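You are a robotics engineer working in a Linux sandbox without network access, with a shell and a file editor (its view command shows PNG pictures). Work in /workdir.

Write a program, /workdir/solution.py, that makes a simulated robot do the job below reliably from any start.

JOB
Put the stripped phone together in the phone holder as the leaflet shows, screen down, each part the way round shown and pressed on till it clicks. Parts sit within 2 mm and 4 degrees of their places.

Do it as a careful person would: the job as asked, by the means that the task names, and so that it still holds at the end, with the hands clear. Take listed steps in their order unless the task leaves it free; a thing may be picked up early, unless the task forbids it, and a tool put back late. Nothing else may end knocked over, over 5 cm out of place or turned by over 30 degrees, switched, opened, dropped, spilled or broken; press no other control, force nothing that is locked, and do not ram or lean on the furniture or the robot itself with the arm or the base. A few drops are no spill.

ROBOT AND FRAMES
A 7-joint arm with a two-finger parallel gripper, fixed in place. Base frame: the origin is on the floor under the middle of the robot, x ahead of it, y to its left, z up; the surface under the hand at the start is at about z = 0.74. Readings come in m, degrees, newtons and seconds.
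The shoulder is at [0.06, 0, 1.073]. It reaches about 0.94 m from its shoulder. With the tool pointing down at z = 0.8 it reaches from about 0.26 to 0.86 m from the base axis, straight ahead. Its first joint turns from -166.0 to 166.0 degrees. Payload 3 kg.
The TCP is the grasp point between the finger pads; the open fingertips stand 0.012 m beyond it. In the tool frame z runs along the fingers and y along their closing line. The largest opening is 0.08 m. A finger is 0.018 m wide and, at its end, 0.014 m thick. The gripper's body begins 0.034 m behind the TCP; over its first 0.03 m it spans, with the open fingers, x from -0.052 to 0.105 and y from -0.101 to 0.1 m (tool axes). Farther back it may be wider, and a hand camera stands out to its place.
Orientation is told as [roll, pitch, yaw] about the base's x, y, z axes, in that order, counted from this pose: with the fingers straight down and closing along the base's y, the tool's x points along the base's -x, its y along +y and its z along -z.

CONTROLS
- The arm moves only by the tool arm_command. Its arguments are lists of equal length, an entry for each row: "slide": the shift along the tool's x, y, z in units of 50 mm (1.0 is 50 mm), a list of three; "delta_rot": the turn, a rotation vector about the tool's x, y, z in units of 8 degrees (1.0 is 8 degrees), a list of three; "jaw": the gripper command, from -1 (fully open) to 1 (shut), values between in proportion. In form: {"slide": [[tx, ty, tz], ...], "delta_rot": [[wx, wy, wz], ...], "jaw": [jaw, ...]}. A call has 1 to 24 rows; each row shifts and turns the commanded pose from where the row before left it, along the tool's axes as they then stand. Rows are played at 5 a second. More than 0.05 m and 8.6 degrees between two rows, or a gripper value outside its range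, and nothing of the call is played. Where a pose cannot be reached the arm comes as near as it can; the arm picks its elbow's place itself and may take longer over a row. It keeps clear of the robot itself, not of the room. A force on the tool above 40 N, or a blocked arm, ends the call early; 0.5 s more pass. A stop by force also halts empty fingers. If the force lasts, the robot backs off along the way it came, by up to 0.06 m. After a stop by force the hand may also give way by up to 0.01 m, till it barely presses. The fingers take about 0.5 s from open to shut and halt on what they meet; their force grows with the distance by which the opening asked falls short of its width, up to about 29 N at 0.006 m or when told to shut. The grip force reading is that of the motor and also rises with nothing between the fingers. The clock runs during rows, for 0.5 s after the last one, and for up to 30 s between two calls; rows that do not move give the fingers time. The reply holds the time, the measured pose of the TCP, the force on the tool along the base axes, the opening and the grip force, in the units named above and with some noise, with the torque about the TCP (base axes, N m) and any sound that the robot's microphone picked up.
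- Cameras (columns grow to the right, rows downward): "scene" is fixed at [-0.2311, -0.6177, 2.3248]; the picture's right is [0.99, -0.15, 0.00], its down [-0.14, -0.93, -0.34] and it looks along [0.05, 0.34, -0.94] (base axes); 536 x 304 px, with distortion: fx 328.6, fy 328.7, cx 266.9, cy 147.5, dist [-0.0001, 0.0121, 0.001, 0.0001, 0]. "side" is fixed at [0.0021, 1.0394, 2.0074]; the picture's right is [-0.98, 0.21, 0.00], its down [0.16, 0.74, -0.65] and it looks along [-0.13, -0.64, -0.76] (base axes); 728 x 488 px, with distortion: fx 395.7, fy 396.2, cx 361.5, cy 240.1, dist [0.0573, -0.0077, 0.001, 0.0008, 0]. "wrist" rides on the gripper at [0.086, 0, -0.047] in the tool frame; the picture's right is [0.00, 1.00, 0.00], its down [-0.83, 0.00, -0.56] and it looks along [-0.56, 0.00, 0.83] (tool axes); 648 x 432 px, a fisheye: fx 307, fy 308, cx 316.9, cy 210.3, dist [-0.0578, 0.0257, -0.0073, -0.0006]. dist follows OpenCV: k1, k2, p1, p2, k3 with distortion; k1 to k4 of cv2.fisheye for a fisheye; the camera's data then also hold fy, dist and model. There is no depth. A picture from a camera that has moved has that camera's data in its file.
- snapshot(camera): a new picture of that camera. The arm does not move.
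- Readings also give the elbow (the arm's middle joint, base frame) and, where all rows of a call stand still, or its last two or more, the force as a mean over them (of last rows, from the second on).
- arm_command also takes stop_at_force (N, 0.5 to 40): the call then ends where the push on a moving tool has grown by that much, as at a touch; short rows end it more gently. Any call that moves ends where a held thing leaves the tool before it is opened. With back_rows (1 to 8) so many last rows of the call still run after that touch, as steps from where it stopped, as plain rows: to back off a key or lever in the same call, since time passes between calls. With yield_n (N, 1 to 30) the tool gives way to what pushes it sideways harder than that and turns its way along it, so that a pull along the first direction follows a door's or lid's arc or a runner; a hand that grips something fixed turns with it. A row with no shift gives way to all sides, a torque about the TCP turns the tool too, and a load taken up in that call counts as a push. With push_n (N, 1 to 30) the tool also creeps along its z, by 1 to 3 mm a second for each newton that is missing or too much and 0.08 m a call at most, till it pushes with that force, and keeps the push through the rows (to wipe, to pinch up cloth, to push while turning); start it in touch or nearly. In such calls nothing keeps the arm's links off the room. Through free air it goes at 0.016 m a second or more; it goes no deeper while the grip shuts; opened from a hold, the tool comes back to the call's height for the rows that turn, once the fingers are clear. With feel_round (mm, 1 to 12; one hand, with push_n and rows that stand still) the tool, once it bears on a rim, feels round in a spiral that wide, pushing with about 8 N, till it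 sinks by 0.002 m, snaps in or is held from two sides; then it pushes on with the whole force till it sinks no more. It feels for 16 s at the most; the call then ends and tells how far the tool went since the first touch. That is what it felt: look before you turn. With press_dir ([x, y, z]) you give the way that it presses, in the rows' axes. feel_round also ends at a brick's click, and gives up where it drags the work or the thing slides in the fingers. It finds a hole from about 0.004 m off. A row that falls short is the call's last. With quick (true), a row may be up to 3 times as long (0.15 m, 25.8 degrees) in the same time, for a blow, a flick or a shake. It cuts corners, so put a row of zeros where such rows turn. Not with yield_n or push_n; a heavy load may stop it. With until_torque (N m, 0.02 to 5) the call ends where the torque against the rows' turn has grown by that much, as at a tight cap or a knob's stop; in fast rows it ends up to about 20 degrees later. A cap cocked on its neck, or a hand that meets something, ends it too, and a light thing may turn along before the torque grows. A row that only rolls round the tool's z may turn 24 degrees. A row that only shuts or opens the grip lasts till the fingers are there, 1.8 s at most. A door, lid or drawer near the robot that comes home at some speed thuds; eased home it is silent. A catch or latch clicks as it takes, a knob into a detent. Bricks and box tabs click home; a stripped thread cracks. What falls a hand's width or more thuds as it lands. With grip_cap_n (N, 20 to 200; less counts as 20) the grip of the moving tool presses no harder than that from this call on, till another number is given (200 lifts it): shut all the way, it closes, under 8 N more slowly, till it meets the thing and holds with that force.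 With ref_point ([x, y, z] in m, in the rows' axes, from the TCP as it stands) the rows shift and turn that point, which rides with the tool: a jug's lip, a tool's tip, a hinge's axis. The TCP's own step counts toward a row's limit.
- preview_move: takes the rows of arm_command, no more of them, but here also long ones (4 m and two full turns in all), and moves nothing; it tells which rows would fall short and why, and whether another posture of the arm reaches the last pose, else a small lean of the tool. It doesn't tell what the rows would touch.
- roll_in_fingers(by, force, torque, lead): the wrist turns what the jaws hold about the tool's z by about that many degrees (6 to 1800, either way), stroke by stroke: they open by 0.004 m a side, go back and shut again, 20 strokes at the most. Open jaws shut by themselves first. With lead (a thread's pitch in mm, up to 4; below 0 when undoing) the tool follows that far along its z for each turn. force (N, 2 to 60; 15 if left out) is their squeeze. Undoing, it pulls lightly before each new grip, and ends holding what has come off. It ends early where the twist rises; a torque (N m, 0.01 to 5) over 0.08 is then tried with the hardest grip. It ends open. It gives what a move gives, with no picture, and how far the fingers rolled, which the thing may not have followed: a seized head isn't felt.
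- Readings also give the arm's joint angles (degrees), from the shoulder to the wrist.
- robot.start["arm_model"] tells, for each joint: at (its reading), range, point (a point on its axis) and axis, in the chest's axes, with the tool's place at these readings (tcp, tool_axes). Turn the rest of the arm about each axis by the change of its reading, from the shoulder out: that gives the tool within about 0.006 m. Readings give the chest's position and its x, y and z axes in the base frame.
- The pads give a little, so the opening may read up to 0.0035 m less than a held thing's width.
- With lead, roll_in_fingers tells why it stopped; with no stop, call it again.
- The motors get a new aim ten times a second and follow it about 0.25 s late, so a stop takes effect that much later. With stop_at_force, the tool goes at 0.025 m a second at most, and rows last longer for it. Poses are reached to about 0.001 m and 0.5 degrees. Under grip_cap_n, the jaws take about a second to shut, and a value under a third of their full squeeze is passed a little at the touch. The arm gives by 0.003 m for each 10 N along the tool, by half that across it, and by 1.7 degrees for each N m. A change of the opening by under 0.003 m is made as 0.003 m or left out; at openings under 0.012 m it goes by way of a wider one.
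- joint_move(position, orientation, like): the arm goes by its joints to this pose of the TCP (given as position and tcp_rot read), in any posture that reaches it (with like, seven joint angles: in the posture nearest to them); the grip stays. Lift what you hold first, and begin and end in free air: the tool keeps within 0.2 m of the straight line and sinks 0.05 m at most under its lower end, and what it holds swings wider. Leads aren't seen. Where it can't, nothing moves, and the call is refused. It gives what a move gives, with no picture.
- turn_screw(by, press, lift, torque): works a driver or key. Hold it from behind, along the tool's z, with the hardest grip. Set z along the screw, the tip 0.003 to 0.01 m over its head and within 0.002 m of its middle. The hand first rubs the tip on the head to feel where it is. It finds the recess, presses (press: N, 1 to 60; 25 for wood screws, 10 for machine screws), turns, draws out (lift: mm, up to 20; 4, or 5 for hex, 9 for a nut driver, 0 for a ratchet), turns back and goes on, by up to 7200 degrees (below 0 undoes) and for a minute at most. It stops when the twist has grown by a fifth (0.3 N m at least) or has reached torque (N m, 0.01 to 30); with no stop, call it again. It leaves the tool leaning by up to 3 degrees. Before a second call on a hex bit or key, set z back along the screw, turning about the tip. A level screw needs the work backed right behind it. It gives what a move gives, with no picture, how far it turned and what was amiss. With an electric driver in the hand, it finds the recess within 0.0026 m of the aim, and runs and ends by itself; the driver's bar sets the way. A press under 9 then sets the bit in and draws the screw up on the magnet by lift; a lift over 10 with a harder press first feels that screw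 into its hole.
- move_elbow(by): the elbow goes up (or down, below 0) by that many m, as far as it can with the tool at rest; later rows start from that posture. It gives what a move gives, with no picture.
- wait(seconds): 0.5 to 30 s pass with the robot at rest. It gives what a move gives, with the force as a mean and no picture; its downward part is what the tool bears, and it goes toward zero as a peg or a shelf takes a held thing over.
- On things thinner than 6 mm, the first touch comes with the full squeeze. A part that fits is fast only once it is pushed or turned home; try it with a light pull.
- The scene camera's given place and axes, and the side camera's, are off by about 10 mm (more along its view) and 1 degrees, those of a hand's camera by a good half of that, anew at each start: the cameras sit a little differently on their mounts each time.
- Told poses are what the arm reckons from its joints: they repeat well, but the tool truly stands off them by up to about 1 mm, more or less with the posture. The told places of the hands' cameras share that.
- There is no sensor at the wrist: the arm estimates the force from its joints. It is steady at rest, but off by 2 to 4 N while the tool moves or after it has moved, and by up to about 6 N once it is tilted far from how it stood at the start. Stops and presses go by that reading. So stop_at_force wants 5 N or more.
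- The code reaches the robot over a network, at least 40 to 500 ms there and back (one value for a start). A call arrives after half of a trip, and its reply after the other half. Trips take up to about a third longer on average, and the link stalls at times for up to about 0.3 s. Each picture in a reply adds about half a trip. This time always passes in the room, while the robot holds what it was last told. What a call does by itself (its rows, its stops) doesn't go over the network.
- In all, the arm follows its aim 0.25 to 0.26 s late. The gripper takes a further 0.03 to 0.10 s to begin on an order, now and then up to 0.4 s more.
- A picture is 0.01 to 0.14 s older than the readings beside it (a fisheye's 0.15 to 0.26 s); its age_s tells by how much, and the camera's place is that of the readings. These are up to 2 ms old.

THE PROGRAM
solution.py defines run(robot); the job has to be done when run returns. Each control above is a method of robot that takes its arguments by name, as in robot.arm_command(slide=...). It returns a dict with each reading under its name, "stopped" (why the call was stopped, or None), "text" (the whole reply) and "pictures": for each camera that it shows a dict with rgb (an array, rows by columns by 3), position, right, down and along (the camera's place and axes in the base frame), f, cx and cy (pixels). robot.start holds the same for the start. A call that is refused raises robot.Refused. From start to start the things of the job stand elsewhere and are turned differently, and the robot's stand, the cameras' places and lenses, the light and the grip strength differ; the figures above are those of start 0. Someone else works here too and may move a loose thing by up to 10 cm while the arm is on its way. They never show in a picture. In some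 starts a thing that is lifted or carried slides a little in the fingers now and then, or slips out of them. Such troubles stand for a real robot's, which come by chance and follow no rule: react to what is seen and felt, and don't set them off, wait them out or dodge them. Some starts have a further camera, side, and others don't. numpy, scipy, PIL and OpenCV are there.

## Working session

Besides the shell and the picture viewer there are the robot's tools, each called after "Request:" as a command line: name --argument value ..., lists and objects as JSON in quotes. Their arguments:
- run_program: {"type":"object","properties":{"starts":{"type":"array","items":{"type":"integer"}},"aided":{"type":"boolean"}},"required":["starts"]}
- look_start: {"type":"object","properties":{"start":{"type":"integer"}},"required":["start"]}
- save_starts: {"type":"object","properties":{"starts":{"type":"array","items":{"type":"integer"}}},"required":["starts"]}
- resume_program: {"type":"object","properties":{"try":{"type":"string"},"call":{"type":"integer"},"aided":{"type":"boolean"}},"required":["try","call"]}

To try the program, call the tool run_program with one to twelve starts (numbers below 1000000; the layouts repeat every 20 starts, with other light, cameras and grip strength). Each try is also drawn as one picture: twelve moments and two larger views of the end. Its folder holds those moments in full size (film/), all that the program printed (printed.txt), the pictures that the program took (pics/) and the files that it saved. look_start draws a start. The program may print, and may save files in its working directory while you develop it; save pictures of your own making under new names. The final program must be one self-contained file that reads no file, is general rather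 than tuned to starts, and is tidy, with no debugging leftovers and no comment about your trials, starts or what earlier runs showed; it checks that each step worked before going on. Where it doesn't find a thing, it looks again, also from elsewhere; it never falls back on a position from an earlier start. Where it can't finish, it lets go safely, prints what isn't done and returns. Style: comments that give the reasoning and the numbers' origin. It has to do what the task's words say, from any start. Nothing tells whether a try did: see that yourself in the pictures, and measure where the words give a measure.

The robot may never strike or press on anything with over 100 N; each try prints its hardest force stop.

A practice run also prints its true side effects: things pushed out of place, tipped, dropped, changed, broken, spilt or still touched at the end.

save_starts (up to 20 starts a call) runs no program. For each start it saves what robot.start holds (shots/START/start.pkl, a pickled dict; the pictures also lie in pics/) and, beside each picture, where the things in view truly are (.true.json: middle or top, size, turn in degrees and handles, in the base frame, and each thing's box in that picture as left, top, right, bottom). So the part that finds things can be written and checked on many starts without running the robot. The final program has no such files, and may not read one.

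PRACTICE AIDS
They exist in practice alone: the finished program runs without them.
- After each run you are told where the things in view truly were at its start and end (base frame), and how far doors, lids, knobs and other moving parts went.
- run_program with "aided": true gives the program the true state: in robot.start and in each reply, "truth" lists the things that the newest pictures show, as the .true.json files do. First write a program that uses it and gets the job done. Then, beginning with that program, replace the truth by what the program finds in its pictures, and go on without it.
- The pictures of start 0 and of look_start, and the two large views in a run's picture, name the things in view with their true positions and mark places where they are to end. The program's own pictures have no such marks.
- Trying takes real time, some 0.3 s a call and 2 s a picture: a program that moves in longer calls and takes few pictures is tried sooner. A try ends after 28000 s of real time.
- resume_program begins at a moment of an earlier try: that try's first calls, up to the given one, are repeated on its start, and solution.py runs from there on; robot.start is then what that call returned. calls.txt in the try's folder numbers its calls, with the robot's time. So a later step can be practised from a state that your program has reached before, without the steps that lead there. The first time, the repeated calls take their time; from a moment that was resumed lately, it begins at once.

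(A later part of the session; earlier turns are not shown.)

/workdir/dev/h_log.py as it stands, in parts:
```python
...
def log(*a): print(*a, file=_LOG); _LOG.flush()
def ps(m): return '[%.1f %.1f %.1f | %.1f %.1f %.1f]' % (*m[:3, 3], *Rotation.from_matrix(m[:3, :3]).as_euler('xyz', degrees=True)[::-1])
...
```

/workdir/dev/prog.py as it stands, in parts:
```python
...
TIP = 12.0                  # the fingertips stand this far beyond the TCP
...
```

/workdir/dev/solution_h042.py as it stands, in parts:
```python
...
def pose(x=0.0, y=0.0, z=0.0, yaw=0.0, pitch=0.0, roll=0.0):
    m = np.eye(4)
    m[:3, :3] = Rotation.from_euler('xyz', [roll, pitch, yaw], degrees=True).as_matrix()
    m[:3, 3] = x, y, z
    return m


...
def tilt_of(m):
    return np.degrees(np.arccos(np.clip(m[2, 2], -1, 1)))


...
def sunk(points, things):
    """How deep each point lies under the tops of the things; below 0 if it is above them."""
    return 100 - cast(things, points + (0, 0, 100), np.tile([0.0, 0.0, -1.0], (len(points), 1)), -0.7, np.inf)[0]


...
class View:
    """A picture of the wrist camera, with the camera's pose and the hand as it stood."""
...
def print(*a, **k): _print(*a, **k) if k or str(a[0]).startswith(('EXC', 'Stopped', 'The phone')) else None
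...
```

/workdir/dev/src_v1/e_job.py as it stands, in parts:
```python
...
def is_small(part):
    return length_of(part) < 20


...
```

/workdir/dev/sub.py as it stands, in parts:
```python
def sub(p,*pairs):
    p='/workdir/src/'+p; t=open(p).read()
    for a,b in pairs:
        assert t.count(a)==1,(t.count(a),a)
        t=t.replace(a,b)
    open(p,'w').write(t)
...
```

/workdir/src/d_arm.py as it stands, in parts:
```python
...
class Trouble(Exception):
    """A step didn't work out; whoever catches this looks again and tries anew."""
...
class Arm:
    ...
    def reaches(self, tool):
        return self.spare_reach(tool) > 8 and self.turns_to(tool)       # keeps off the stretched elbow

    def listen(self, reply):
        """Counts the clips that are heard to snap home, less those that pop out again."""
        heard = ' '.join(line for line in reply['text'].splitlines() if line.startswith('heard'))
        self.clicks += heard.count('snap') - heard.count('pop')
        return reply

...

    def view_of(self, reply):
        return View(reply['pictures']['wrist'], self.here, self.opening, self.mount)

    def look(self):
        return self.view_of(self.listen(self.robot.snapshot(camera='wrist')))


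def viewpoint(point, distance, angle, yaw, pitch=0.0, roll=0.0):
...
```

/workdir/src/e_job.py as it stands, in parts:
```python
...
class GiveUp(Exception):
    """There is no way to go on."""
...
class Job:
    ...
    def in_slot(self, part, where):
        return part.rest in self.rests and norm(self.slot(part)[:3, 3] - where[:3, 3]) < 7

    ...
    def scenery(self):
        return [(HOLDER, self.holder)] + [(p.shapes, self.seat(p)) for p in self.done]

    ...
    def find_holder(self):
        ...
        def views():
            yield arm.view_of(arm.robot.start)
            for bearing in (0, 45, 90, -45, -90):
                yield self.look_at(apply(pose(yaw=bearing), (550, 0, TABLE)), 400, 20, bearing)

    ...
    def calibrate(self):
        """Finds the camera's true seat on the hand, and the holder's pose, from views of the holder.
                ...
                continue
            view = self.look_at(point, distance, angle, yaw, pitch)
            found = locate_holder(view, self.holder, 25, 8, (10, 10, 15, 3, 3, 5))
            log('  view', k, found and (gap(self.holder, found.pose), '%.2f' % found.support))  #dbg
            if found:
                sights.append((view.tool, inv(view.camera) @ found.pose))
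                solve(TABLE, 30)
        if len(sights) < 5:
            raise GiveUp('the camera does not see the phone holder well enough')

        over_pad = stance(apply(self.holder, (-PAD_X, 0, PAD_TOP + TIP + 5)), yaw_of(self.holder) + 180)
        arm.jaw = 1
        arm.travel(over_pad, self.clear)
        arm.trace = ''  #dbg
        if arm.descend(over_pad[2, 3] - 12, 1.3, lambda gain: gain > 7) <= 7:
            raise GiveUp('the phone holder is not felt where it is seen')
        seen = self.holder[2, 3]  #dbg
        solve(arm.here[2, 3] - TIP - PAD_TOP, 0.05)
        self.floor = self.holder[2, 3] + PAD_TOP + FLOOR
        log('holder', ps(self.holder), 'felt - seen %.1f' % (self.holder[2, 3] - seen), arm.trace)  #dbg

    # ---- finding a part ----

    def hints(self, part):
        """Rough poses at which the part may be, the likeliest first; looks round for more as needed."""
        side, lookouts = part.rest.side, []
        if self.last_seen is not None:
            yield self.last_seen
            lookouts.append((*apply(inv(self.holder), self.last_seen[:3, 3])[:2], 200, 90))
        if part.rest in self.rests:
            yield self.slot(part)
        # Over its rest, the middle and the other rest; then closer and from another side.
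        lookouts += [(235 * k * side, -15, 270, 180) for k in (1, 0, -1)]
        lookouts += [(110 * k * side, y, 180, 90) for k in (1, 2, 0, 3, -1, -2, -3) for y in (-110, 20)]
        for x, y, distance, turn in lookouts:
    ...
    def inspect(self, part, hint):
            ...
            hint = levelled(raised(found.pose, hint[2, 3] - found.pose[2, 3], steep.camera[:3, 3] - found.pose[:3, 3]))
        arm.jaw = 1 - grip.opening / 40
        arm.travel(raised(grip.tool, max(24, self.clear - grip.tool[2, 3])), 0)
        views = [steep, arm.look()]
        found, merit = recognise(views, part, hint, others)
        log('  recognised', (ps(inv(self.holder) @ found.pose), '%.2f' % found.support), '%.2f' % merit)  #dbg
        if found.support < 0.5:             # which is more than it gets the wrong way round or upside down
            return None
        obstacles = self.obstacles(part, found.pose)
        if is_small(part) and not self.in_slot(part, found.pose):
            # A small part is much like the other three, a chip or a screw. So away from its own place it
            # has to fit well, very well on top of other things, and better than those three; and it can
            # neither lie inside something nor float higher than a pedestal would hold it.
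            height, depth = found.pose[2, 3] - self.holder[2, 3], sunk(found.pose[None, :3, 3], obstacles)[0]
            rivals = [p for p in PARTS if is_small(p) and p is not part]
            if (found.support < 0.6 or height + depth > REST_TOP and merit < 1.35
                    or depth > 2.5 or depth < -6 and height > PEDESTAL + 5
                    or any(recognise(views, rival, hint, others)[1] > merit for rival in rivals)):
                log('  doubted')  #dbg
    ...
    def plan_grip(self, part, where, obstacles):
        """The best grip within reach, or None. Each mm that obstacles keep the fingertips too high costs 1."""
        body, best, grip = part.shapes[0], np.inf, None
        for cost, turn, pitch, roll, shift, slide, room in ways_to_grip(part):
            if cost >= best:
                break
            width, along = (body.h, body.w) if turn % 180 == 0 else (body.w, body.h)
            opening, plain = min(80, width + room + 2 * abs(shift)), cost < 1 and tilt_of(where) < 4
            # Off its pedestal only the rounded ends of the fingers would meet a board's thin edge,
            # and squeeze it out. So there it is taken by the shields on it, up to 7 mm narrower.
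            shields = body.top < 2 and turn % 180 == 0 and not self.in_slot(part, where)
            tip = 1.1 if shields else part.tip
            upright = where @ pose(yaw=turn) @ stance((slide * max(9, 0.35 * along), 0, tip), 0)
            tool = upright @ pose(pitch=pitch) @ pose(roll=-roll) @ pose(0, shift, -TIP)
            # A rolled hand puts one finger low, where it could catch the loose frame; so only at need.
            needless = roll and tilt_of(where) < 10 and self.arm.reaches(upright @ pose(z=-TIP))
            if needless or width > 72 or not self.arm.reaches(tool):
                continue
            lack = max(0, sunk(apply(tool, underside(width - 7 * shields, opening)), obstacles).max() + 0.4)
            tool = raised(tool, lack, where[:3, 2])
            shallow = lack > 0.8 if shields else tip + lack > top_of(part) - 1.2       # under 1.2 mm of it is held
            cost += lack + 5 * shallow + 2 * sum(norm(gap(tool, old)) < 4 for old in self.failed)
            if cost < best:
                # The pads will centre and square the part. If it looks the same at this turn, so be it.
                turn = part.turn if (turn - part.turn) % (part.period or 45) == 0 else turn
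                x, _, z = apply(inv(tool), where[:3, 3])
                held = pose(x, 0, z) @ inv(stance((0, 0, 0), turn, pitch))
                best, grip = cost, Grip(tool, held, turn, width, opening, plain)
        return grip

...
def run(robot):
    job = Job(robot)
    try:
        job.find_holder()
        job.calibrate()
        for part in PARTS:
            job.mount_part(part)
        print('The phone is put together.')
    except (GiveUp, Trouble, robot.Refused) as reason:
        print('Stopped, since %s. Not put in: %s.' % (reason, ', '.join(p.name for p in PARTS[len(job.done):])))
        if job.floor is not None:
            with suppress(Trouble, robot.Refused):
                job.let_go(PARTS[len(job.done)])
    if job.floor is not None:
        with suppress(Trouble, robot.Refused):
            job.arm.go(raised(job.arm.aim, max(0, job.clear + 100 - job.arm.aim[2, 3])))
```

```bash
cd /workdir && for d in runs/0[2-4]*; do n=${d##*start}; l=$((n % 20)); if [ -f $d/log.txt ] && { [ $l = 13 ] || [ $l = 17 ]; }; then echo "== $d $(tail -1 $d/log.txt)"; awk '/^==== loudspeaker/{f=1} /^==== battery/{f=0} f' $d/log.txt | grep -E "  grip |gripped|TROUBLE|RESULT|lay aside|recognised" | head -14 | cut -c1-150; fi; done 2>/dev/null | head -150
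```

```text
== runs/030_start113 calls 637 time 857
  recognised ('[-194.6 68.4 11.7 | -2.9 0.1 0.3]', '0.99') 1.89
  grip 180 [4.5 -6.0 1.1 | 180.0 0.0 -4.0] opening 73.5 False spare 9
  gripped 52.5 of 53.5, 19 N, load 2
  TROUBLE it has to be taken anew 489
  lay aside [0.0 -105.0 0.0 | -0.0 0.0 0.0]
  recognised ('[0.5 -104.6 0.0 | -0.5 0.4 -0.1]', '0.93') 1.77
  grip 180 [0.0 0.0 1.5 | 180.0 0.0 0.0] opening 61.5 True spare 205
  gripped 52.6 of 53.5, 17 N, load 3
  RESULT loudspeaker proud -0.0 True
== runs/030_start117 calls 585 time 751
  recognised ('[-190.6 79.2 11.7 | -0.5 0.0 0.3]', '0.98') 1.87
  grip 270 [0.0 0.0 1.5 | -90.0 10.0 0.0] opening 22.9 False spare 12
  gripped 13.8 of 14.8, 17 N, load -0
  TROUBLE it has to be taken anew 433
  lay aside [-0.0 -105.0 0.0 | -0.0 0.0 0.0]
  recognised ('[0.8 -106.3 0.6 | 0.2 0.2 -0.2]', '0.94') 1.78
  grip 180 [0.0 -0.0 1.5 | 180.0 0.0 0.0] opening 61.5 True spare 206
  gripped 52.6 of 53.5, 16 N, load -1
  RESULT loudspeaker proud -0.0 True
== runs/032_start133 calls 959 time 1954
  recognised ('[-194.4 68.3 11.1 | -2.6 0.3 -0.2]', '0.97') 1.90
  grip 180 [4.5 -6.0 1.1 | 180.0 0.0 -4.0] opening 73.5 False spare 9
  gripped 52.4 of 53.5, 17 N, load 1
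  TROUBLE it has to be taken anew 612
  lay aside [-0.0 -105.0 0.0 | -0.0 0.0 0.0]
  recognised ('[0.6 -105.6 0.7 | 0.3 0.2 -0.0]', '0.97') 1.79
  grip 180 [0.0 -0.0 1.5 | 180.0 0.0 0.0] opening 61.5 True spare 205
  gripped 52.6 of 53.5, 19 N, load 2
  TROUBLE INJECTED drop 653
  recognised ('[44.6 -82.1 -4.0 | -152.6 -0.1 0.1]', '0.40') 1.02
  recognised ('[44.5 -82.5 -4.1 | -152.5 -0.2 0.1]', '0.40') 1.09
  recognised ('[18.8 24.9 12.8 | -88.9 23.0 21.3]', '0.46') 0.98
  recognised ('[24.2 2.6 15.2 | -179.2 0.0 0.0]', '0.58') 1.19
  grip 180 [-0.0 0.0 5.3 | 180.0 0.0 -4.0] opening 61.5 True spare 93
== runs/032_start137 calls 966 time 1876
  recognised ('[-190.5 78.1 10.6 | -0.6 0.0 -0.1]', '0.98') 1.89
  grip 270 [-0.0 -0.0 1.5 | -90.0 10.0 0.0] opening 22.9 False spare 11
  gripped 13.7 of 14.8, 19 N, load 1
  TROUBLE it has to be taken anew 622
  lay aside [-0.0 -105.0 0.0 | -0.0 0.0 0.0]
  recognised ('[-0.1 -105.9 0.0 | 0.1 0.2 -0.0]', '0.96') 1.83
  grip 180 [-0.0 -0.0 1.5 | 180.0 0.0 0.0] opening 61.5 True spare 205
  gripped 52.6 of 53.5, 20 N, load 0
  TROUBLE INJECTED drop 664
  recognised ('[52.8 0.6 21.6 | -0.4 -0.1 -0.1]', '0.75') 1.34
  RESULT loudspeaker proud 0.2 True
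== runs/034_start153 calls 722 time 1169
  recognised ('[-194.7 67.6 10.7 | -2.7 0.2 -0.0]', '0.96') 1.91
  grip 180 [4.5 -6.0 1.1 | 180.0 0.0 -4.0] opening 73.5 False spare 9
  gripped 52.5 of 53.5, 18 N, load -0
  TROUBLE it has to be taken anew 523
  lay aside [-0.0 -105.0 0.0 | 0.0 0.0 0.0]
  recognised ('[-0.7 -105.2 0.1 | -0.7 0.1 -0.1]', '0.96') 1.82
  grip 180 [0.0 -0.0 1.5 | 180.0 0.0 0.0] opening 61.5 True spare 205
  gripped 52.5 of 53.5, 18 N, load -0
  RESULT loudspeaker proud -0.1 True
== runs/034_start157 calls 611 time 1014
  recognised ('[-190.4 78.4 11.3 | -0.4 0.2 0.1]', '0.94') 1.87
  grip 270 [-0.0 -0.0 1.5 | -90.0 10.0 0.0] opening 22.9 False spare 13
  gripped 13.6 of 14.8, 20 N, load 1
  TROUBLE it has to be taken anew 450
  lay aside [-0.0 -105.0 0.0 | 0.0 0.0 0.0]
  recognised ('[0.4 -105.9 0.2 | 0.1 0.4 -0.1]', '0.89') 1.75
  grip 180 [-0.0 0.0 1.5 | 180.0 0.0 0.0] opening 61.5 True spare 206
  gripped 52.6 of 53.5, 17 N, load 2
  RESULT loudspeaker proud 0.2 True
== runs/041_start313 calls 641 time 1119
  recognised ('[-193.9 68.3 11.1 | -2.7 0.1 -0.1]', '0.91') 1.84
  grip 270 [0.0 0.0 1.5 | -90.0 0.0 -18.0] opening 22.9 False spare 10
  gripped 13.0 of 14.8, 19 N, load 0
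  TROUBLE it has to be taken anew 453
  lay aside [-0.0 -105.0 0.0 | -0.0 0.0 0.0]
  recognised ('[-1.4 -104.6 0.4 | 0.7 34.6 0.2]', '0.87') 1.72
  grip 180 [-0.0 -0.0 1.5 | 180.0 15.0 0.0] opening 61.5 False spare 210
  gripped 52.6 of 53.5, 19 N, load 4
  TROUBLE it has to be taken anew 493
  lay aside [-0.0 -105.0 0.0 | -0.0 0.0 0.0]
  recognised ('[0.1 -105.4 0.8 | -0.3 0.1 0.2]', '0.96') 1.80
  grip 180 [0.0 -0.0 1.5 | 180.0 0.0 0.0] opening 61.5 True spare 207
  gripped 52.6 of 53.5, 19 N, load 5
  RESULT loudspeaker proud -0.2 True
== runs/041_start317 calls 612 time 1003
  recognised ('[-189.7 78.5 11.0 | -0.6 -0.1 0.1]', '0.97') 1.90
  grip 270 [-0.0 -0.0 1.5 | -90.0 10.0 0.0] opening 22.9 False spare 12
  gripped 13.7 of 14.8, 18 N, load 1
  TROUBLE it has to be taken anew 464
  lay aside [-0.0 -105.0 0.0 | -0.0 0.0 0.0]
  recognised ('[-0.0 -105.7 -0.4 | 0.4 0.3 -0.2]', '0.98') 1.84
  grip 180 [0.0 0.0 1.5 | 180.0 0.0 0.0] opening 61.5 True spare 206
  gripped 52.6 of 53.5, 17 N, load -1
  RESULT loudspeaker proud 0.2 True
== runs/042_start353 calls 3005 time 8744
  recognised ('[-194.5 67.6 10.6 | -2.7 0.1 -0.1]', '0.96') 1.90
  grip 270 [-0.0 -0.0 1.5 | -90.0 0.0 -18.0] opening 22.9 False spare 10
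  TROUBLE the arm stopped: stopped in row 6: the held thing left the tool; the commanded pose is now the measured one 447
  recognised ('[-228.0 66.7 -0.2 | -172.5 0.0 0.2]', '0.41') 1.26
  recognised ('[-228.9 66.7 -0.8 | -172.8 0.0 -0.1]', '0.44') 1.32
  recognised ('[-228.5 66.8 -0.8 | -172.8 -0.1 -0.1]', '0.46') 1.31
  recognised ('[-228.9 66.6 -1.1 | -172.8 0.0 0.0]', '0.43') 1.29
  recognised ('[-229.1 66.6 -0.9 | -172.8 0.0 -0.1]', '0.44') 1.32
  recognised ('[23.5 2.7 15.2 | -179.0 0.3 0.1]', '0.51') 1.09
  grip 180 [0.0 0.0 7.7 | 180.0 0.0 0.0] opening 61.5 True spare 107
  TROUBLE the fingers do not get down beside it 555
  recognised ('[-0.8 -19.5 19.1 | -92.3 31.7 -2.6]', '0.40') 0.98
  recognised ('[-228.3 66.7 -0.2 | -172.7 -0.1 0.1]', '0.41') 1.28
  recognised ('[-8.4 2.6 23.0 | -179.6 0.2 -0.0]', '0.35') 0.94
== runs/042_start357 calls 607 time 1070
  recognised ('[-190.2 78.4 11.0 | -0.4 0.1 -0.0]', '0.95') 1.88
  grip 270 [0.0 0.0 1.5 | -90.0 10.0 0.0] opening 22.9 False spare 12
  gripped 13.9 of 14.8, 18 N, load 1
  TROUBLE it has to be taken anew 441
  lay aside [-0.0 -105.0 0.0 | 0.0 0.0 0.0]
  recognised ('[0.5 -105.4 0.0 | -0.2 -0.0 0.1]', '0.96') 1.80
  grip 180 [-0.0 -0.0 1.5 | 180.0 0.0 0.0] opening 61.5 True spare 206
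  gripped 52.6 of 53.5, 17 N, load 1
  RESULT loudspeaker proud 0.1 True
```

```bash
cd /workdir && sed -n 260,270p src/e_job.py && python - <<'EOF'
import glob,re
small=('headphone','earpiece','coin','camera')
for f in sorted(glob.glob('runs/03[2-9]*/log.txt')+glob.glob('runs/04*/log.txt')):
    L=open(f).read().splitlines(); part=None
    for i,l in enumerate(L):
        if l.startswith('===='): part=l[5:]
        m=re.match(r"  recognised \('(.*)', '([\d.]+)'\) ([\d.]+)",l)
        if m and not part.startswith(small) and float(m[2])>=0.5 and (float(m[3])<1.5 or float(m[2])<0.7):
            nxt=[x.strip()[:70] for x in L[i+1:i+14] if re.match(r'  (again|gripped|TROUBLE|RESULT|doubted)',x)][:3]
            print(f[5:-8],part[:12],m[1],m[2],m[3],' ;; '.join(re.sub(r'\[.*\]','',x) for x in nxt))
EOF
```

```text
            arm.jaw = 1 - grip.opening / 40
            arm.travel(over, self.clear)
            views.append(arm.look())
            found = fit(part.shapes, found.pose, views, (2, 2, 2, 1, 1, 3 if part.period else 0), others, reach=4)
            log('  again', ps(inv(self.holder) @ found.pose), '%.2f' % found.support)  #dbg
        return fit(part.shapes, found.pose, views[-1:], (0.3, 0.3, 0.1, 0, 0, 0), others).pose

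    def find(self, part):
        passed = []
        for hint in self.hints(part):
            if all(norm(hint[:2, 3] - other) > 5 for other in passed[-20:]):
032_start129 inner cover  [-37.3 -0.5 23.9 | -0.0 -0.0 0.1] 0.82 1.46 RESULT inner cover proud 0.3 True ;; gripped 52.7 of 53.5, 18 N, load 0
032_start129 loudspeaker  [3.9 2.2 14.9 | 179.1 -16.0 1.8] 0.59 1.17 again  0.44 ;; TROUBLE the fingers do not get down beside it 555
032_start129 loudspeaker  [8.3 2.1 15.2 | 177.8 13.5 2.4] 0.53 1.12 again  0.47 ;; TROUBLE the fingers do not get down beside it 665
032_start129 back shell 8 [0.5 -0.1 21.1 | -0.1 -0.0 -0.0] 0.75 1.31 RESULT back shell proud 0.1 True
032_start130 charging boa [17.1 -4.1 20.9 | -1.6 -0.2 0.1] 0.65 1.55 gripped 41.6 of 43.5, 14 N, load 2
032_start130 charging boa [49.8 5.8 24.3 | -0.8 0.5 4.4] 0.56 1.41 gripped 41.4 of 43.5, 14 N, load 4 ;; TROUBLE it has to be taken anew 594
032_start130 charging boa [47.2 4.0 23.4 | -4.7 -1.0 3.9] 0.59 1.44 gripped 36.8 of 43.5, 20 N, load 4
032_start130 charging boa [50.8 1.1 22.1 | 0.1 -0.0 -0.0] 0.59 1.40 gripped 41.6 of 43.5, 14 N, load 2
032_start130 charging boa [0.4 -105.6 4.0 | -1.7 -0.2 -0.0] 0.67 1.52 again  0.67 ;; gripped 36.8 of 43.5, 20 N, load 2
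032_start131 frame 39 [40.6 -13.0 19.5 | -0.8 -5.7 -3.0] 0.69 1.56 again  0.67 ;; gripped 56.2 of 56.8, 17 N, load -1 ;; TROUBLE it has to be taken anew 81
032_start131 charging boa [-45.6 -0.3 26.6 | 23.2 -5.7 1.6] 0.69 1.61 again  0.69 ;; gripped 42.9 of 43.5, 21 N, load 0 ;; TROUBLE it has to be taken anew 440
032_start131 loudspeaker  [8.5 2.3 14.7 | -179.2 14.2 2.8] 0.59 1.14 again  0.47 ;; TROUBLE the fingers do not get down beside it 641
032_start131 loudspeaker  [8.4 39.3 11.1 | 43.2 14.3 -24.4] 0.90 1.40 again  0.85 ;; TROUBLE the fingers do not get down beside it 668 ;; again  0.93
032_start131 loudspeaker  [9.5 42.0 11.5 | 37.3 11.3 -24.5] 0.91 1.41 again  0.93 ;; gripped 13.7 of 14.8, 18 N, load 0 ;; TROUBLE it has to be taken anew 699
032_start132 frame 39 [103.4 -39.8 12.7 | 11.0 8.0 1.5] 0.64 1.52 again  0.65 ;; gripped 56.2 of 56.8, 18 N, load 1 ;; TROUBLE it has to be taken anew 85
032_start132 inner cover  [-207.5 13.6 12.2 | 13.1 -29.0 0.2] 0.75 1.45 again  0.87 ;; gripped 55.6 of 56.2, 18 N, load 1 ;; TROUBLE it has to be taken anew 679
032_start132 loudspeaker  [5.5 3.0 14.5 | -178.9 -6.5 -0.6] 0.70 1.25 again  0.57 ;; TROUBLE the fingers do not get down beside it 808
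032_start132 loudspeaker  [6.2 2.8 14.8 | 180.0 -0.0 0.0] 0.55 1.12 again  0.61 ;; gripped 55.9 of 53.5, 18 N, load 7 ;; TROUBLE it is not between the fingers 855
032_start132 loudspeaker  [5.6 2.7 14.8 | -178.6 -5.6 -1.2] 0.75 1.33 again  0.65 ;; gripped 56.2 of 53.5, 18 N, load 1 ;; TROUBLE it is not between the fingers 886
032_start132 loudspeaker  [26.5 2.3 14.3 | -179.4 17.1 -0.4] 0.70 1.24 again  0.72 ;; TROUBLE the fingers do not get down beside it 915 ;; again  0.46
032_start132 loudspeaker  [3.3 1.6 19.9 | 178.3 -10.3 10.5] 0.56 1.10 again  0.46 ;; gripped 46.2 of 53.5, 5 N, load -0 ;; TROUBLE it is not between the fingers 942
032_start132 loudspeaker  [6.7 2.1 17.0 | -179.6 -8.3 1.6] 0.59 1.17 again  0.57 ;; gripped 55.6 of 53.5, 17 N, load 1 ;; TROUBLE it is not between the fingers 969
032_start133 inner cover  [-11.8 -58.5 4.5 | 2.0 -0.2 9.4] 0.85 1.24 again  0.87 ;; gripped 44.5 of 45.8, 19 N, load 2 ;; TROUBLE it has to be taken anew 516
032_start133 loudspeaker  [24.2 2.6 15.2 | -179.2 0.0 0.0] 0.58 1.19 TROUBLE the fingers do not get down beside it 699 ;; again  0.61 ;; gripped 45.9 of 53.5, 4 N, load -1
032_start133 loudspeaker  [4.8 2.5 15.3 | -179.6 -3.5 1.2] 0.59 1.14 again  0.61 ;; gripped 45.9 of 53.5, 4 N, load -1 ;; TROUBLE it is not between the fingers 725
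032_start133 loudspeaker  [6.3 2.2 14.8 | 179.7 -0.7 1.2] 0.65 1.18 again  0.50 ;; TROUBLE the fingers do not get down beside it 745 ;; again  0.52
032_start133 loudspeaker  [26.3 1.9 14.3 | -179.6 5.8 -0.9] 0.64 1.21 again  0.52 ;; TROUBLE the fingers do not get down beside it 767
032_start133 back shell 9 [240.0 36.5 10.6 | -23.3 0.1 -0.0] 0.85 1.47 gripped 59.1 of 59.9, 18 N, load 2 ;; TROUBLE INJECTED drop 934 ;; RESULT back shell proud -0.1 True
032_start133 back shell 9 [0.6 0.2 20.9 | 0.2 -0.0 0.1] 0.79 1.36 RESULT back shell proud -0.1 True
032_start134 inner cover  [-37.2 -0.6 23.7 | 0.4 -0.2 0.1] 0.86 1.49 RESULT inner cover proud 0.0 True
032_start134 back shell 8 [211.5 84.8 11.2 | 5.4 0.0 0.1] 0.84 1.49 gripped 59.3 of 59.9, 17 N, load -1 ;; TROUBLE INJECTED drop 814 ;; again  0.76
032_start134 back shell 8 [148.3 62.2 10.3 | 0.4 -5.5 10.6] 0.83 1.44 again  0.76 ;; gripped 59.0 of 59.9, 17 N, load -2 ;; TROUBLE it has to be taken anew 844
032_start135 charging boa [-2.4 -6.5 23.7 | 11.9 0.4 0.1] 0.63 1.57 gripped 41.6 of 43.5, 14 N, load 1
032_start136 charging boa [-44.2 -4.9 25.9 | 42.3 -9.8 2.1] 0.69 1.53 again  0.66 ;; gripped 40.0 of 43.5, 20 N, load 2 ;; TROUBLE it has to be taken anew 460
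032_start136 inner cover  [-37.6 -0.1 23.7 | 0.2 0.1 0.1] 0.77 1.40 RESULT inner cover proud 0.4 True
032_start137 charging boa [-94.9 -5.2 1.0 | 9.0 0.0 0.1] 0.62 1.38 again  0.84 ;; TROUBLE the arm stopped: stopped in row 2: the held thing left the too ;; again  0.73
032_start137 inner cover  [-37.4 0.0 24.3 | -0.0 -0.1 0.0] 0.82 1.43 RESULT inner cover proud 0.2 True ;; gripped 13.7 of 14.8, 19 N, load 1
032_start137 loudspeaker  [52.8 0.6 21.6 | -0.4 -0.1 -0.1] 0.75 1.34 RESULT loudspeaker proud 0.2 True ;; gripped 52.3 of 53.4, 19 N, load 1
032_start137 back shell 8 [170.3 27.0 10.7 | -20.8 -3.3 11.3] 0.89 1.46 again  0.89 ;; gripped 59.0 of 59.9, 19 N, load 2 ;; TROUBLE it has to be taken anew 883
033_start141 charging boa [28.2 -4.5 20.6 | -1.1 -0.0 0.2] 0.65 1.56 gripped 41.7 of 43.5, 15 N, load 2
033_start141 charging boa [53.1 6.4 23.3 | 1.5 0.2 0.1] 0.62 1.50 gripped 36.7 of 43.5, 18 N, load 2
033_start141 charging boa [50.9 1.6 23.8 | -2.6 5.4 -1.5] 0.68 1.56 again  0.68 ;; gripped 34.3 of 43.5, 0 N, load 3 ;; TROUBLE it is not between the fingers 606
033_start141 charging boa [50.7 -1.5 22.4 | -1.7 0.2 0.5] 0.69 1.58 gripped 36.7 of 43.5, 18 N, load 2
033_start141 charging boa [51.0 1.4 22.8 | -3.6 0.2 0.2] 0.69 1.58 gripped 36.7 of 43.5, 19 N, load 2
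033_start141 charging boa [51.6 0.8 22.6 | -2.5 0.2 0.2] 0.66 1.55 gripped 36.7 of 43.5, 18 N, load 2
033_start141 charging boa [51.9 0.9 23.0 | -1.7 0.1 0.2] 0.68 1.57 gripped 33.9 of 43.5, 1 N, load 2 ;; TROUBLE it is not between the fingers 761
033_start141 charging boa [39.8 -0.9 22.7 | -4.3 0.1 0.0] 0.66 1.54 gripped 36.7 of 43.5, 18 N, load 2
033_start142 charging boa [-46.7 -8.4 25.5 | 43.7 0.2 0.6] 0.65 1.57 gripped 36.6 of 43.5, 18 N, load 2 ;; TROUBLE INJECTED drop 436 ;; again  0.61
033_start142 charging boa [-7.4 -3.5 21.0 | 8.7 9.7 2.4] 0.69 1.64 again  0.61 ;; gripped 33.9 of 43.5, 0 N, load 2 ;; TROUBLE it is not between the fingers 462
033_start142 charging boa [-6.1 -1.2 22.4 | 6.6 0.1 0.3] 0.65 1.56 gripped 36.8 of 43.5, 18 N, load 1 ;; TROUBLE INJECTED drop 485
033_start142 charging boa [-4.4 -1.8 21.7 | 1.6 -0.2 0.1] 0.65 1.56 gripped 36.8 of 43.5, 18 N, load 1 ;; TROUBLE the arm stopped: stopped in row 3: the held thing left the too
033_start142 charging boa [-6.1 -3.8 21.0 | -0.3 0.4 0.0] 0.61 1.45 gripped 36.8 of 43.5, 18 N, load 2
033_start143 main board 2 [-95.2 -9.7 4.9 | 0.5 -18.2 -0.6] 0.75 1.47 again  0.77 ;; gripped 49.0 of 53.0, 19 N, load -1 ;; TROUBLE it has to be taken anew 282
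033_start144 charging boa [53.1 0.1 21.9 | 1.7 0.2 0.0] 0.63 1.52 RESULT charging board proud -0.4 True
033_start145 charging boa [52.3 0.4 21.4 | -1.9 0.1 0.2] 0.66 1.56 RESULT charging board proud -0.2 True
033_start146 charging boa [18.1 -4.9 21.2 | -1.3 0.0 0.2] 0.69 1.62 gripped 41.6 of 43.5, 14 N, load 4 ;; TROUBLE INJECTED drop 460
033_start146 charging boa [39.5 -3.9 24.7 | -1.5 0.0 0.2] 0.55 1.49 gripped 36.8 of 43.5, 20 N, load 1 ;; TROUBLE INJECTED drop 482
033_start146 charging boa [45.4 -3.5 25.1 | -6.3 0.1 0.3] 0.58 1.51 gripped 36.8 of 43.5, 21 N, load 1
033_start146 charging boa [53.0 -1.0 24.4 | 2.6 0.1 0.9] 0.52 1.45 gripped 36.7 of 43.5, 21 N, load 2
033_start146 charging boa [52.8 2.6 24.6 | -4.8 -18.1 3.9] 0.56 1.48 again  0.55 ;; gripped 36.8 of 43.5, 20 N, load 6 ;; TROUBLE it has to be taken anew 617
033_start146 charging boa [51.6 0.6 24.3 | -5.4 -17.2 3.5] 0.58 1.50 again  0.56 ;; TROUBLE the arm stopped: stopped in row 3: the held thing left the too
033_start146 charging boa [50.2 1.3 23.4 | -11.6 0.1 0.2] 0.55 1.48 gripped 36.8 of 43.5, 21 N, load 4
033_start146 charging boa [53.9 2.1 23.1 | -1.5 0.1 0.2] 0.60 1.52 gripped 36.8 of 43.5, 21 N, load 4
033_start146 charging boa [54.6 0.3 23.9 | -1.6 0.1 -0.4] 0.59 1.52 gripped 36.7 of 43.5, 20 N, load -0
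033_start146 charging boa [51.3 0.6 22.8 | -2.7 0.1 0.2] 0.57 1.51 gripped 36.7 of 43.5, 21 N, load 2
033_start147 charging boa [-7.5 -3.7 21.2 | -0.4 12.5 -0.4] 0.68 1.55 again  0.65 ;; gripped 35.4 of 43.5, 2 N, load 2 ;; TROUBLE it is not between the fingers 521
033_start147 charging boa [-6.4 -5.4 21.7 | 0.2 5.8 -2.2] 0.65 1.49 again  0.60 ;; TROUBLE the fingers do not get down beside it 540 ;; again  0.59
033_start147 charging boa [-6.3 -5.6 21.7 | -0.6 3.2 -2.0] 0.66 1.48 again  0.59 ;; gripped 34.6 of 43.5, 2 N, load 1 ;; TROUBLE it is not between the fingers 567
033_start147 charging boa [-6.7 -5.3 21.1 | 0.8 -0.1 0.1] 0.51 1.30 again  0.50 ;; gripped 36.8 of 43.5, 18 N, load 2 ;; TROUBLE the arm stopped: stopped in row 3: the held thing left the too
033_start147 charging boa [-6.4 -5.1 20.9 | -0.0 -0.1 0.1] 0.63 1.48 gripped 39.8 of 43.5, 20 N, load 3 ;; TROUBLE it has to be taken anew 621
033_start148 charging boa [53.4 1.2 22.5 | -6.8 0.2 0.2] 0.68 1.54 gripped 36.6 of 43.5, 20 N, load 1
034_start160 back shell 4 [204.7 44.4 10.4 | 25.2 -0.0 0.1] 0.94 1.46 gripped 59.2 of 59.9, 18 N, load -1
035_start162 main board 2 [-94.9 -12.8 5.4 | -14.6 -15.3 3.9] 0.78 1.41 again  0.80 ;; gripped 49.0 of 53.0, 18 N, load 0 ;; TROUBLE it has to be taken anew 265
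035_start163 inner cover  [-117.2 15.7 2.7 | 3.9 -0.6 -1.7] 0.77 1.36 again  0.78 ;; gripped 55.8 of 56.2, 17 N, load -1Traceback (most recent call last):
  File "<stdin>", line 8, in <module>
AttributeError: 'NoneType' object has no attribute 'startswith'
```

```bash
cd /workdir && grep -A3 -E "recognised .*'0\.[5-9]" runs/042_start353/log.txt | grep -E "recognised .*'0\.[5-9]|again" | tail -32 | cut -c1-100; sed -n 250,266p src/e_job.py; cat dev/sub.py
```

```text
  again [0.2 -104.6 -0.0 | -0.3 -0.2 -0.1] 0.93
  recognised ('[-194.5 67.6 10.6 | -2.7 0.1 -0.1]', '0.96') 1.90
  again [-194.5 67.6 10.8 | -2.5 0.2 -0.2] 0.94
  recognised ('[23.5 2.7 15.2 | -179.0 0.3 0.1]', '0.51') 1.09
  recognised ('[16.7 4.0 30.1 | -178.6 21.6 3.3]', '0.51') 1.08
  again [16.6 3.9 30.0 | -178.5 20.6 3.7] 0.42
  recognised ('[16.7 4.3 33.3 | 179.3 31.1 -1.5]', '0.54') 1.12
  again [16.6 4.4 33.6 | 178.5 31.9 -3.7] 0.38
  recognised ('[17.6 4.2 30.2 | 179.5 28.6 0.7]', '0.53') 1.11
  again [17.6 4.1 30.3 | 179.0 28.6 -0.0] 0.39
  recognised ('[24.3 2.8 13.7 | -177.5 0.0 0.0]', '0.75') 1.38
  again [24.3 2.8 13.7 | -177.5 0.0 0.0] 0.00
  recognised ('[-231.9 66.7 -2.1 | 7.1 27.3 -1.5]', '0.53') 1.40
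  again [-231.4 66.9 -1.2 | 7.0 27.3 -0.5] 0.42
  recognised ('[19.5 1.5 18.7 | 178.7 22.6 8.1]', '0.58') 1.13
  again [19.4 1.5 18.9 | 178.8 23.0 8.0] 0.42
  recognised ('[21.2 2.7 28.2 | -180.0 31.4 -3.1]', '0.53') 1.08
  again [21.2 2.6 28.0 | -179.7 31.1 -1.9] 0.38
  recognised ('[25.7 3.2 26.6 | 178.1 -14.8 -4.8]', '0.53') 1.13
  again [25.5 3.2 26.3 | 177.7 -14.6 -4.7] 0.36
  recognised ('[22.9 1.4 17.1 | 179.3 28.8 3.8]', '0.50') 1.05
  recognised ('[19.8 0.8 19.6 | 179.1 25.5 8.3]', '0.53') 1.13
  again [19.8 0.8 19.9 | 178.9 26.1 7.6] 0.43
  recognised ('[25.9 0.3 25.5 | -177.9 -11.2 17.2]', '0.50') 1.13
  again [26.1 0.3 25.7 | -177.6 -11.7 17.8] 0.35
  recognised ('[19.6 1.2 19.2 | 179.4 26.7 4.4]', '0.52') 1.08
  again [19.7 1.4 19.7 | 179.3 29.1 3.2] 0.42
  recognised ('[8.4 2.3 21.4 | -179.1 25.7 1.9]', '0.52') 1.10
  again [8.6 2.4 21.4 | -179.3 26.6 1.0] 0.40
  recognised ('[12.3 3.2 16.1 | 176.9 0.1 0.1]', '0.50') 1.09
  recognised ('[12.2 3.1 16.3 | 177.7 0.0 0.1]', '0.56') 1.13
  again [12.5 3.3 16.1 | -179.5 0.3 -2.5] 0.52
                    or depth > 2.5 or depth < -6 and height > PEDESTAL + 5
                    or any(recognise(views, rival, hint, others)[1] > merit for rival in rivals)):
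                log('  doubted')  #dbg
                return None
        grip = self.plan_grip(part, found.pose, obstacles)
        if grip is None:
            raise GiveUp('the %s lies out of reach' % part.name)
        # What errors the camera has left cancel if the last look is taken from right over the grip.
        over = raised(grip.tool, 24, found.pose[:3, 2])
        if norm(gap(views[1].tool, over)) > 7:
            arm.jaw = 1 - grip.opening / 40
            arm.travel(over, self.clear)
            views.append(arm.look())
            found = fit(part.shapes, found.pose, views, (2, 2, 2, 1, 1, 3 if part.period else 0), others, reach=4)
            log('  again', ps(inv(self.holder) @ found.pose), '%.2f' % found.support)  #dbg
        return fit(part.shapes, found.pose, views[-1:], (0.3, 0.3, 0.1, 0, 0, 0), others).pose

def sub(p,*pairs):
    p='/workdir/src/'+p; t=open(p).read()
    for a,b in pairs:
        assert t.count(a)==1,(t.count(a),a)
        t=t.replace(a,b)
    open(p,'w').write(t)
def between(p,a,b,new):
    p='/workdir/src/'+p; t=open(p).read(); i=t.index(a); j=t.index(b,i) if b else len(t)
    open(p,'w').write(t[:i]+new+t[j:])
```

```bash
cd /workdir && python - <<'EOF'
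import glob,re
for f in sorted(glob.glob('runs/03[3-9]*/log.txt')+glob.glob('runs/04*/log.txt')):
    if '353' in f: continue
    L=open(f).read().splitlines(); part='?'
    for i,l in enumerate(L):
        if l.startswith('===='): part=l[5:]
        m=re.match(r"  again (.*) ([\d.]+)$",l)
        if m and float(m[2])<0.56:
            nxt=[x.strip()[:50] for x in L[i+1:i+14] if re.match(r'  (gripped|TROUBLE|RESULT|doubted)',x)][:2]
            print(f[5:-8],part[:12],m[1],m[2],' ;; '.join(nxt))
        m=re.match(r"  recognised \('(.*)', '([\d.]+)'\) ([\d.]+)",l)
        if m and float(m[2])>=0.5 and float(m[3])<1.3 and not L[i+1].startswith('  doubted'):
            nxt=[x.strip()[:50] for x in L[i+1:i+14] if re.match(r'  (gripped|TROUBLE|RESULT|doubted)',x)][:2]
            print('   R',f[5:-8],part[:12],m[1],m[2],m[3],' ;; '.join(nxt))
EOF
```

```text
033_start146 charging boa [52.2 2.8 24.2 | -5.2 -18.0 4.3] 0.55 gripped 36.8 of 43.5, 20 N, load 6 ;; TROUBLE it has to be taken anew 617
033_start147 charging boa [-6.5 -5.2 20.9 | 0.5 -1.5 -0.7] 0.50 gripped 36.8 of 43.5, 18 N, load 2 ;; TROUBLE the arm stopped: stopped in row 3: the hel
034_start156 camera 263 [-1.8 -104.7 -0.7 | -0.9 0.2 0.1] 0.54 gripped 9.8 of 11.1, 20 N, load -1
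   R 035_start167 coin motor 2 [75.5 -44.0 7.5 | -0.1 -0.0 -25.9] 0.64 1.09 gripped 9.2 of 11.0, 0 N, load 0 ;; TROUBLE it is not between the fingers 320
035_start167 coin motor 2 [75.4 -43.3 6.5 | -0.1 -0.1 -25.9] 0.35 gripped 9.2 of 11.0, 0 N, load 0 ;; TROUBLE it is not between the fingers 320
   R 035_start167 coin motor 2 [-367.4 -93.4 0.1 | 0.0 0.0 0.1] 0.61 1.00 gripped 10.5 of 11.0, 19 N, load 1
035_start167 coin motor 2 [-367.7 -93.6 0.7 | 0.0 0.7 0.7] 0.43 gripped 10.5 of 11.0, 19 N, load 1 ;; RESULT coin motor proud -0.1 True
   R 042_start357 headphone mo [-173.6 -95.5 -1.1 | 90.2 1.0 -41.0] 0.50 1.20 gripped 11.4 of 12.5, 17 N, load 2
```

```bash
cd /workdir/dev && python - <<'EOF'
from sub import sub
sub('e_job.py',
("""            yield arm.view_of(arm.robot.start)
""","""            yield arm.look()
"""),
("""        log('holder', ps(self.holder), 'felt - seen %.1f' % (self.holder[2, 3] - seen), arm.trace)  #dbg
""","""        log('holder', ps(self.holder), 'felt - seen %.1f' % (self.holder[2, 3] - seen), arm.trace)  #dbg

    def survey(self):
        \"\"\"Finds and measures the holder. Even a light touch can stop the arm, so it has three tries.\"\"\"
        for _ in range(3):
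            try:
                if self.holder is None:
                    self.find_holder()
                return self.calibrate()
            except (Trouble, self.arm.robot.Refused) as trouble:
                self.arm.aim = self.arm.here
                print('phone holder: %s' % trouble)
                log('  TROUBLE', trouble, self.arm.robot.n)  #dbg
        raise GiveUp('the phone holder could not be measured')
"""),
("""            raise GiveUp('the phone holder is not felt where it is seen')
""","""            raise Trouble('it is not felt where it is seen')
"""),
("""            raise GiveUp('the camera does not see the phone holder well enough')
""","""            raise Trouble('the camera does not see it well enough')
"""),
("""        job.find_holder()
        job.calibrate()
""","""        job.survey()
"""),
("""        obstacles = self.obstacles(part, found.pose)
        if is_small(part) and not self.in_slot(part, found.pose):
""","""        # The marks in the frame can pass for a large part, but poorly, or as if it lay under the floor.
        if not is_small(part) and (merit < 1.2 or sunk(found.pose[None, :3, 3], self.scenery()[:2])[0] > 2.5):
            log('  doubted')  #dbg
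            return None
        obstacles = self.obstacles(part, found.pose)
        if is_small(part) and not self.in_slot(part, found.pose):
"""),
("""            # A rolled hand puts one finger low, where it could catch the loose frame; so only at need.
            needless = roll and tilt_of(where) < 10 and self.arm.reaches(upright @ pose(z=-TIP))
""","""            # A rolled hand puts one finger low, where it could catch the loose frame or flip the part.
            # So over a level part it rolls only a little, and only at need.
            needless = roll and tilt_of(where) < 10 and (abs(roll) > 4 or self.arm.reaches(upright @ pose(z=-TIP)))
"""))
sub('d_arm.py',
("""    def view_of(self, reply):
        return View(reply['pictures']['wrist'], self.here, self.opening, self.mount)

    def look(self):
        return self.view_of(self.listen(self.robot.snapshot(camera='wrist')))
""","""    def look(self):
        picture = self.listen(self.robot.snapshot(camera='wrist'))['pictures']['wrist']
        return View(picture, self.here, self.opening, self.mount)
"""))
EOF
cd /workdir && grep -n view_of src/*.py dev/*.py | grep -v "dev/solution\|dev/prog" ; python dev/build.py dev/h_log.py && python -c "import ast;ast.parse(open('solution.py').read())"
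```

```text
(no output)
```

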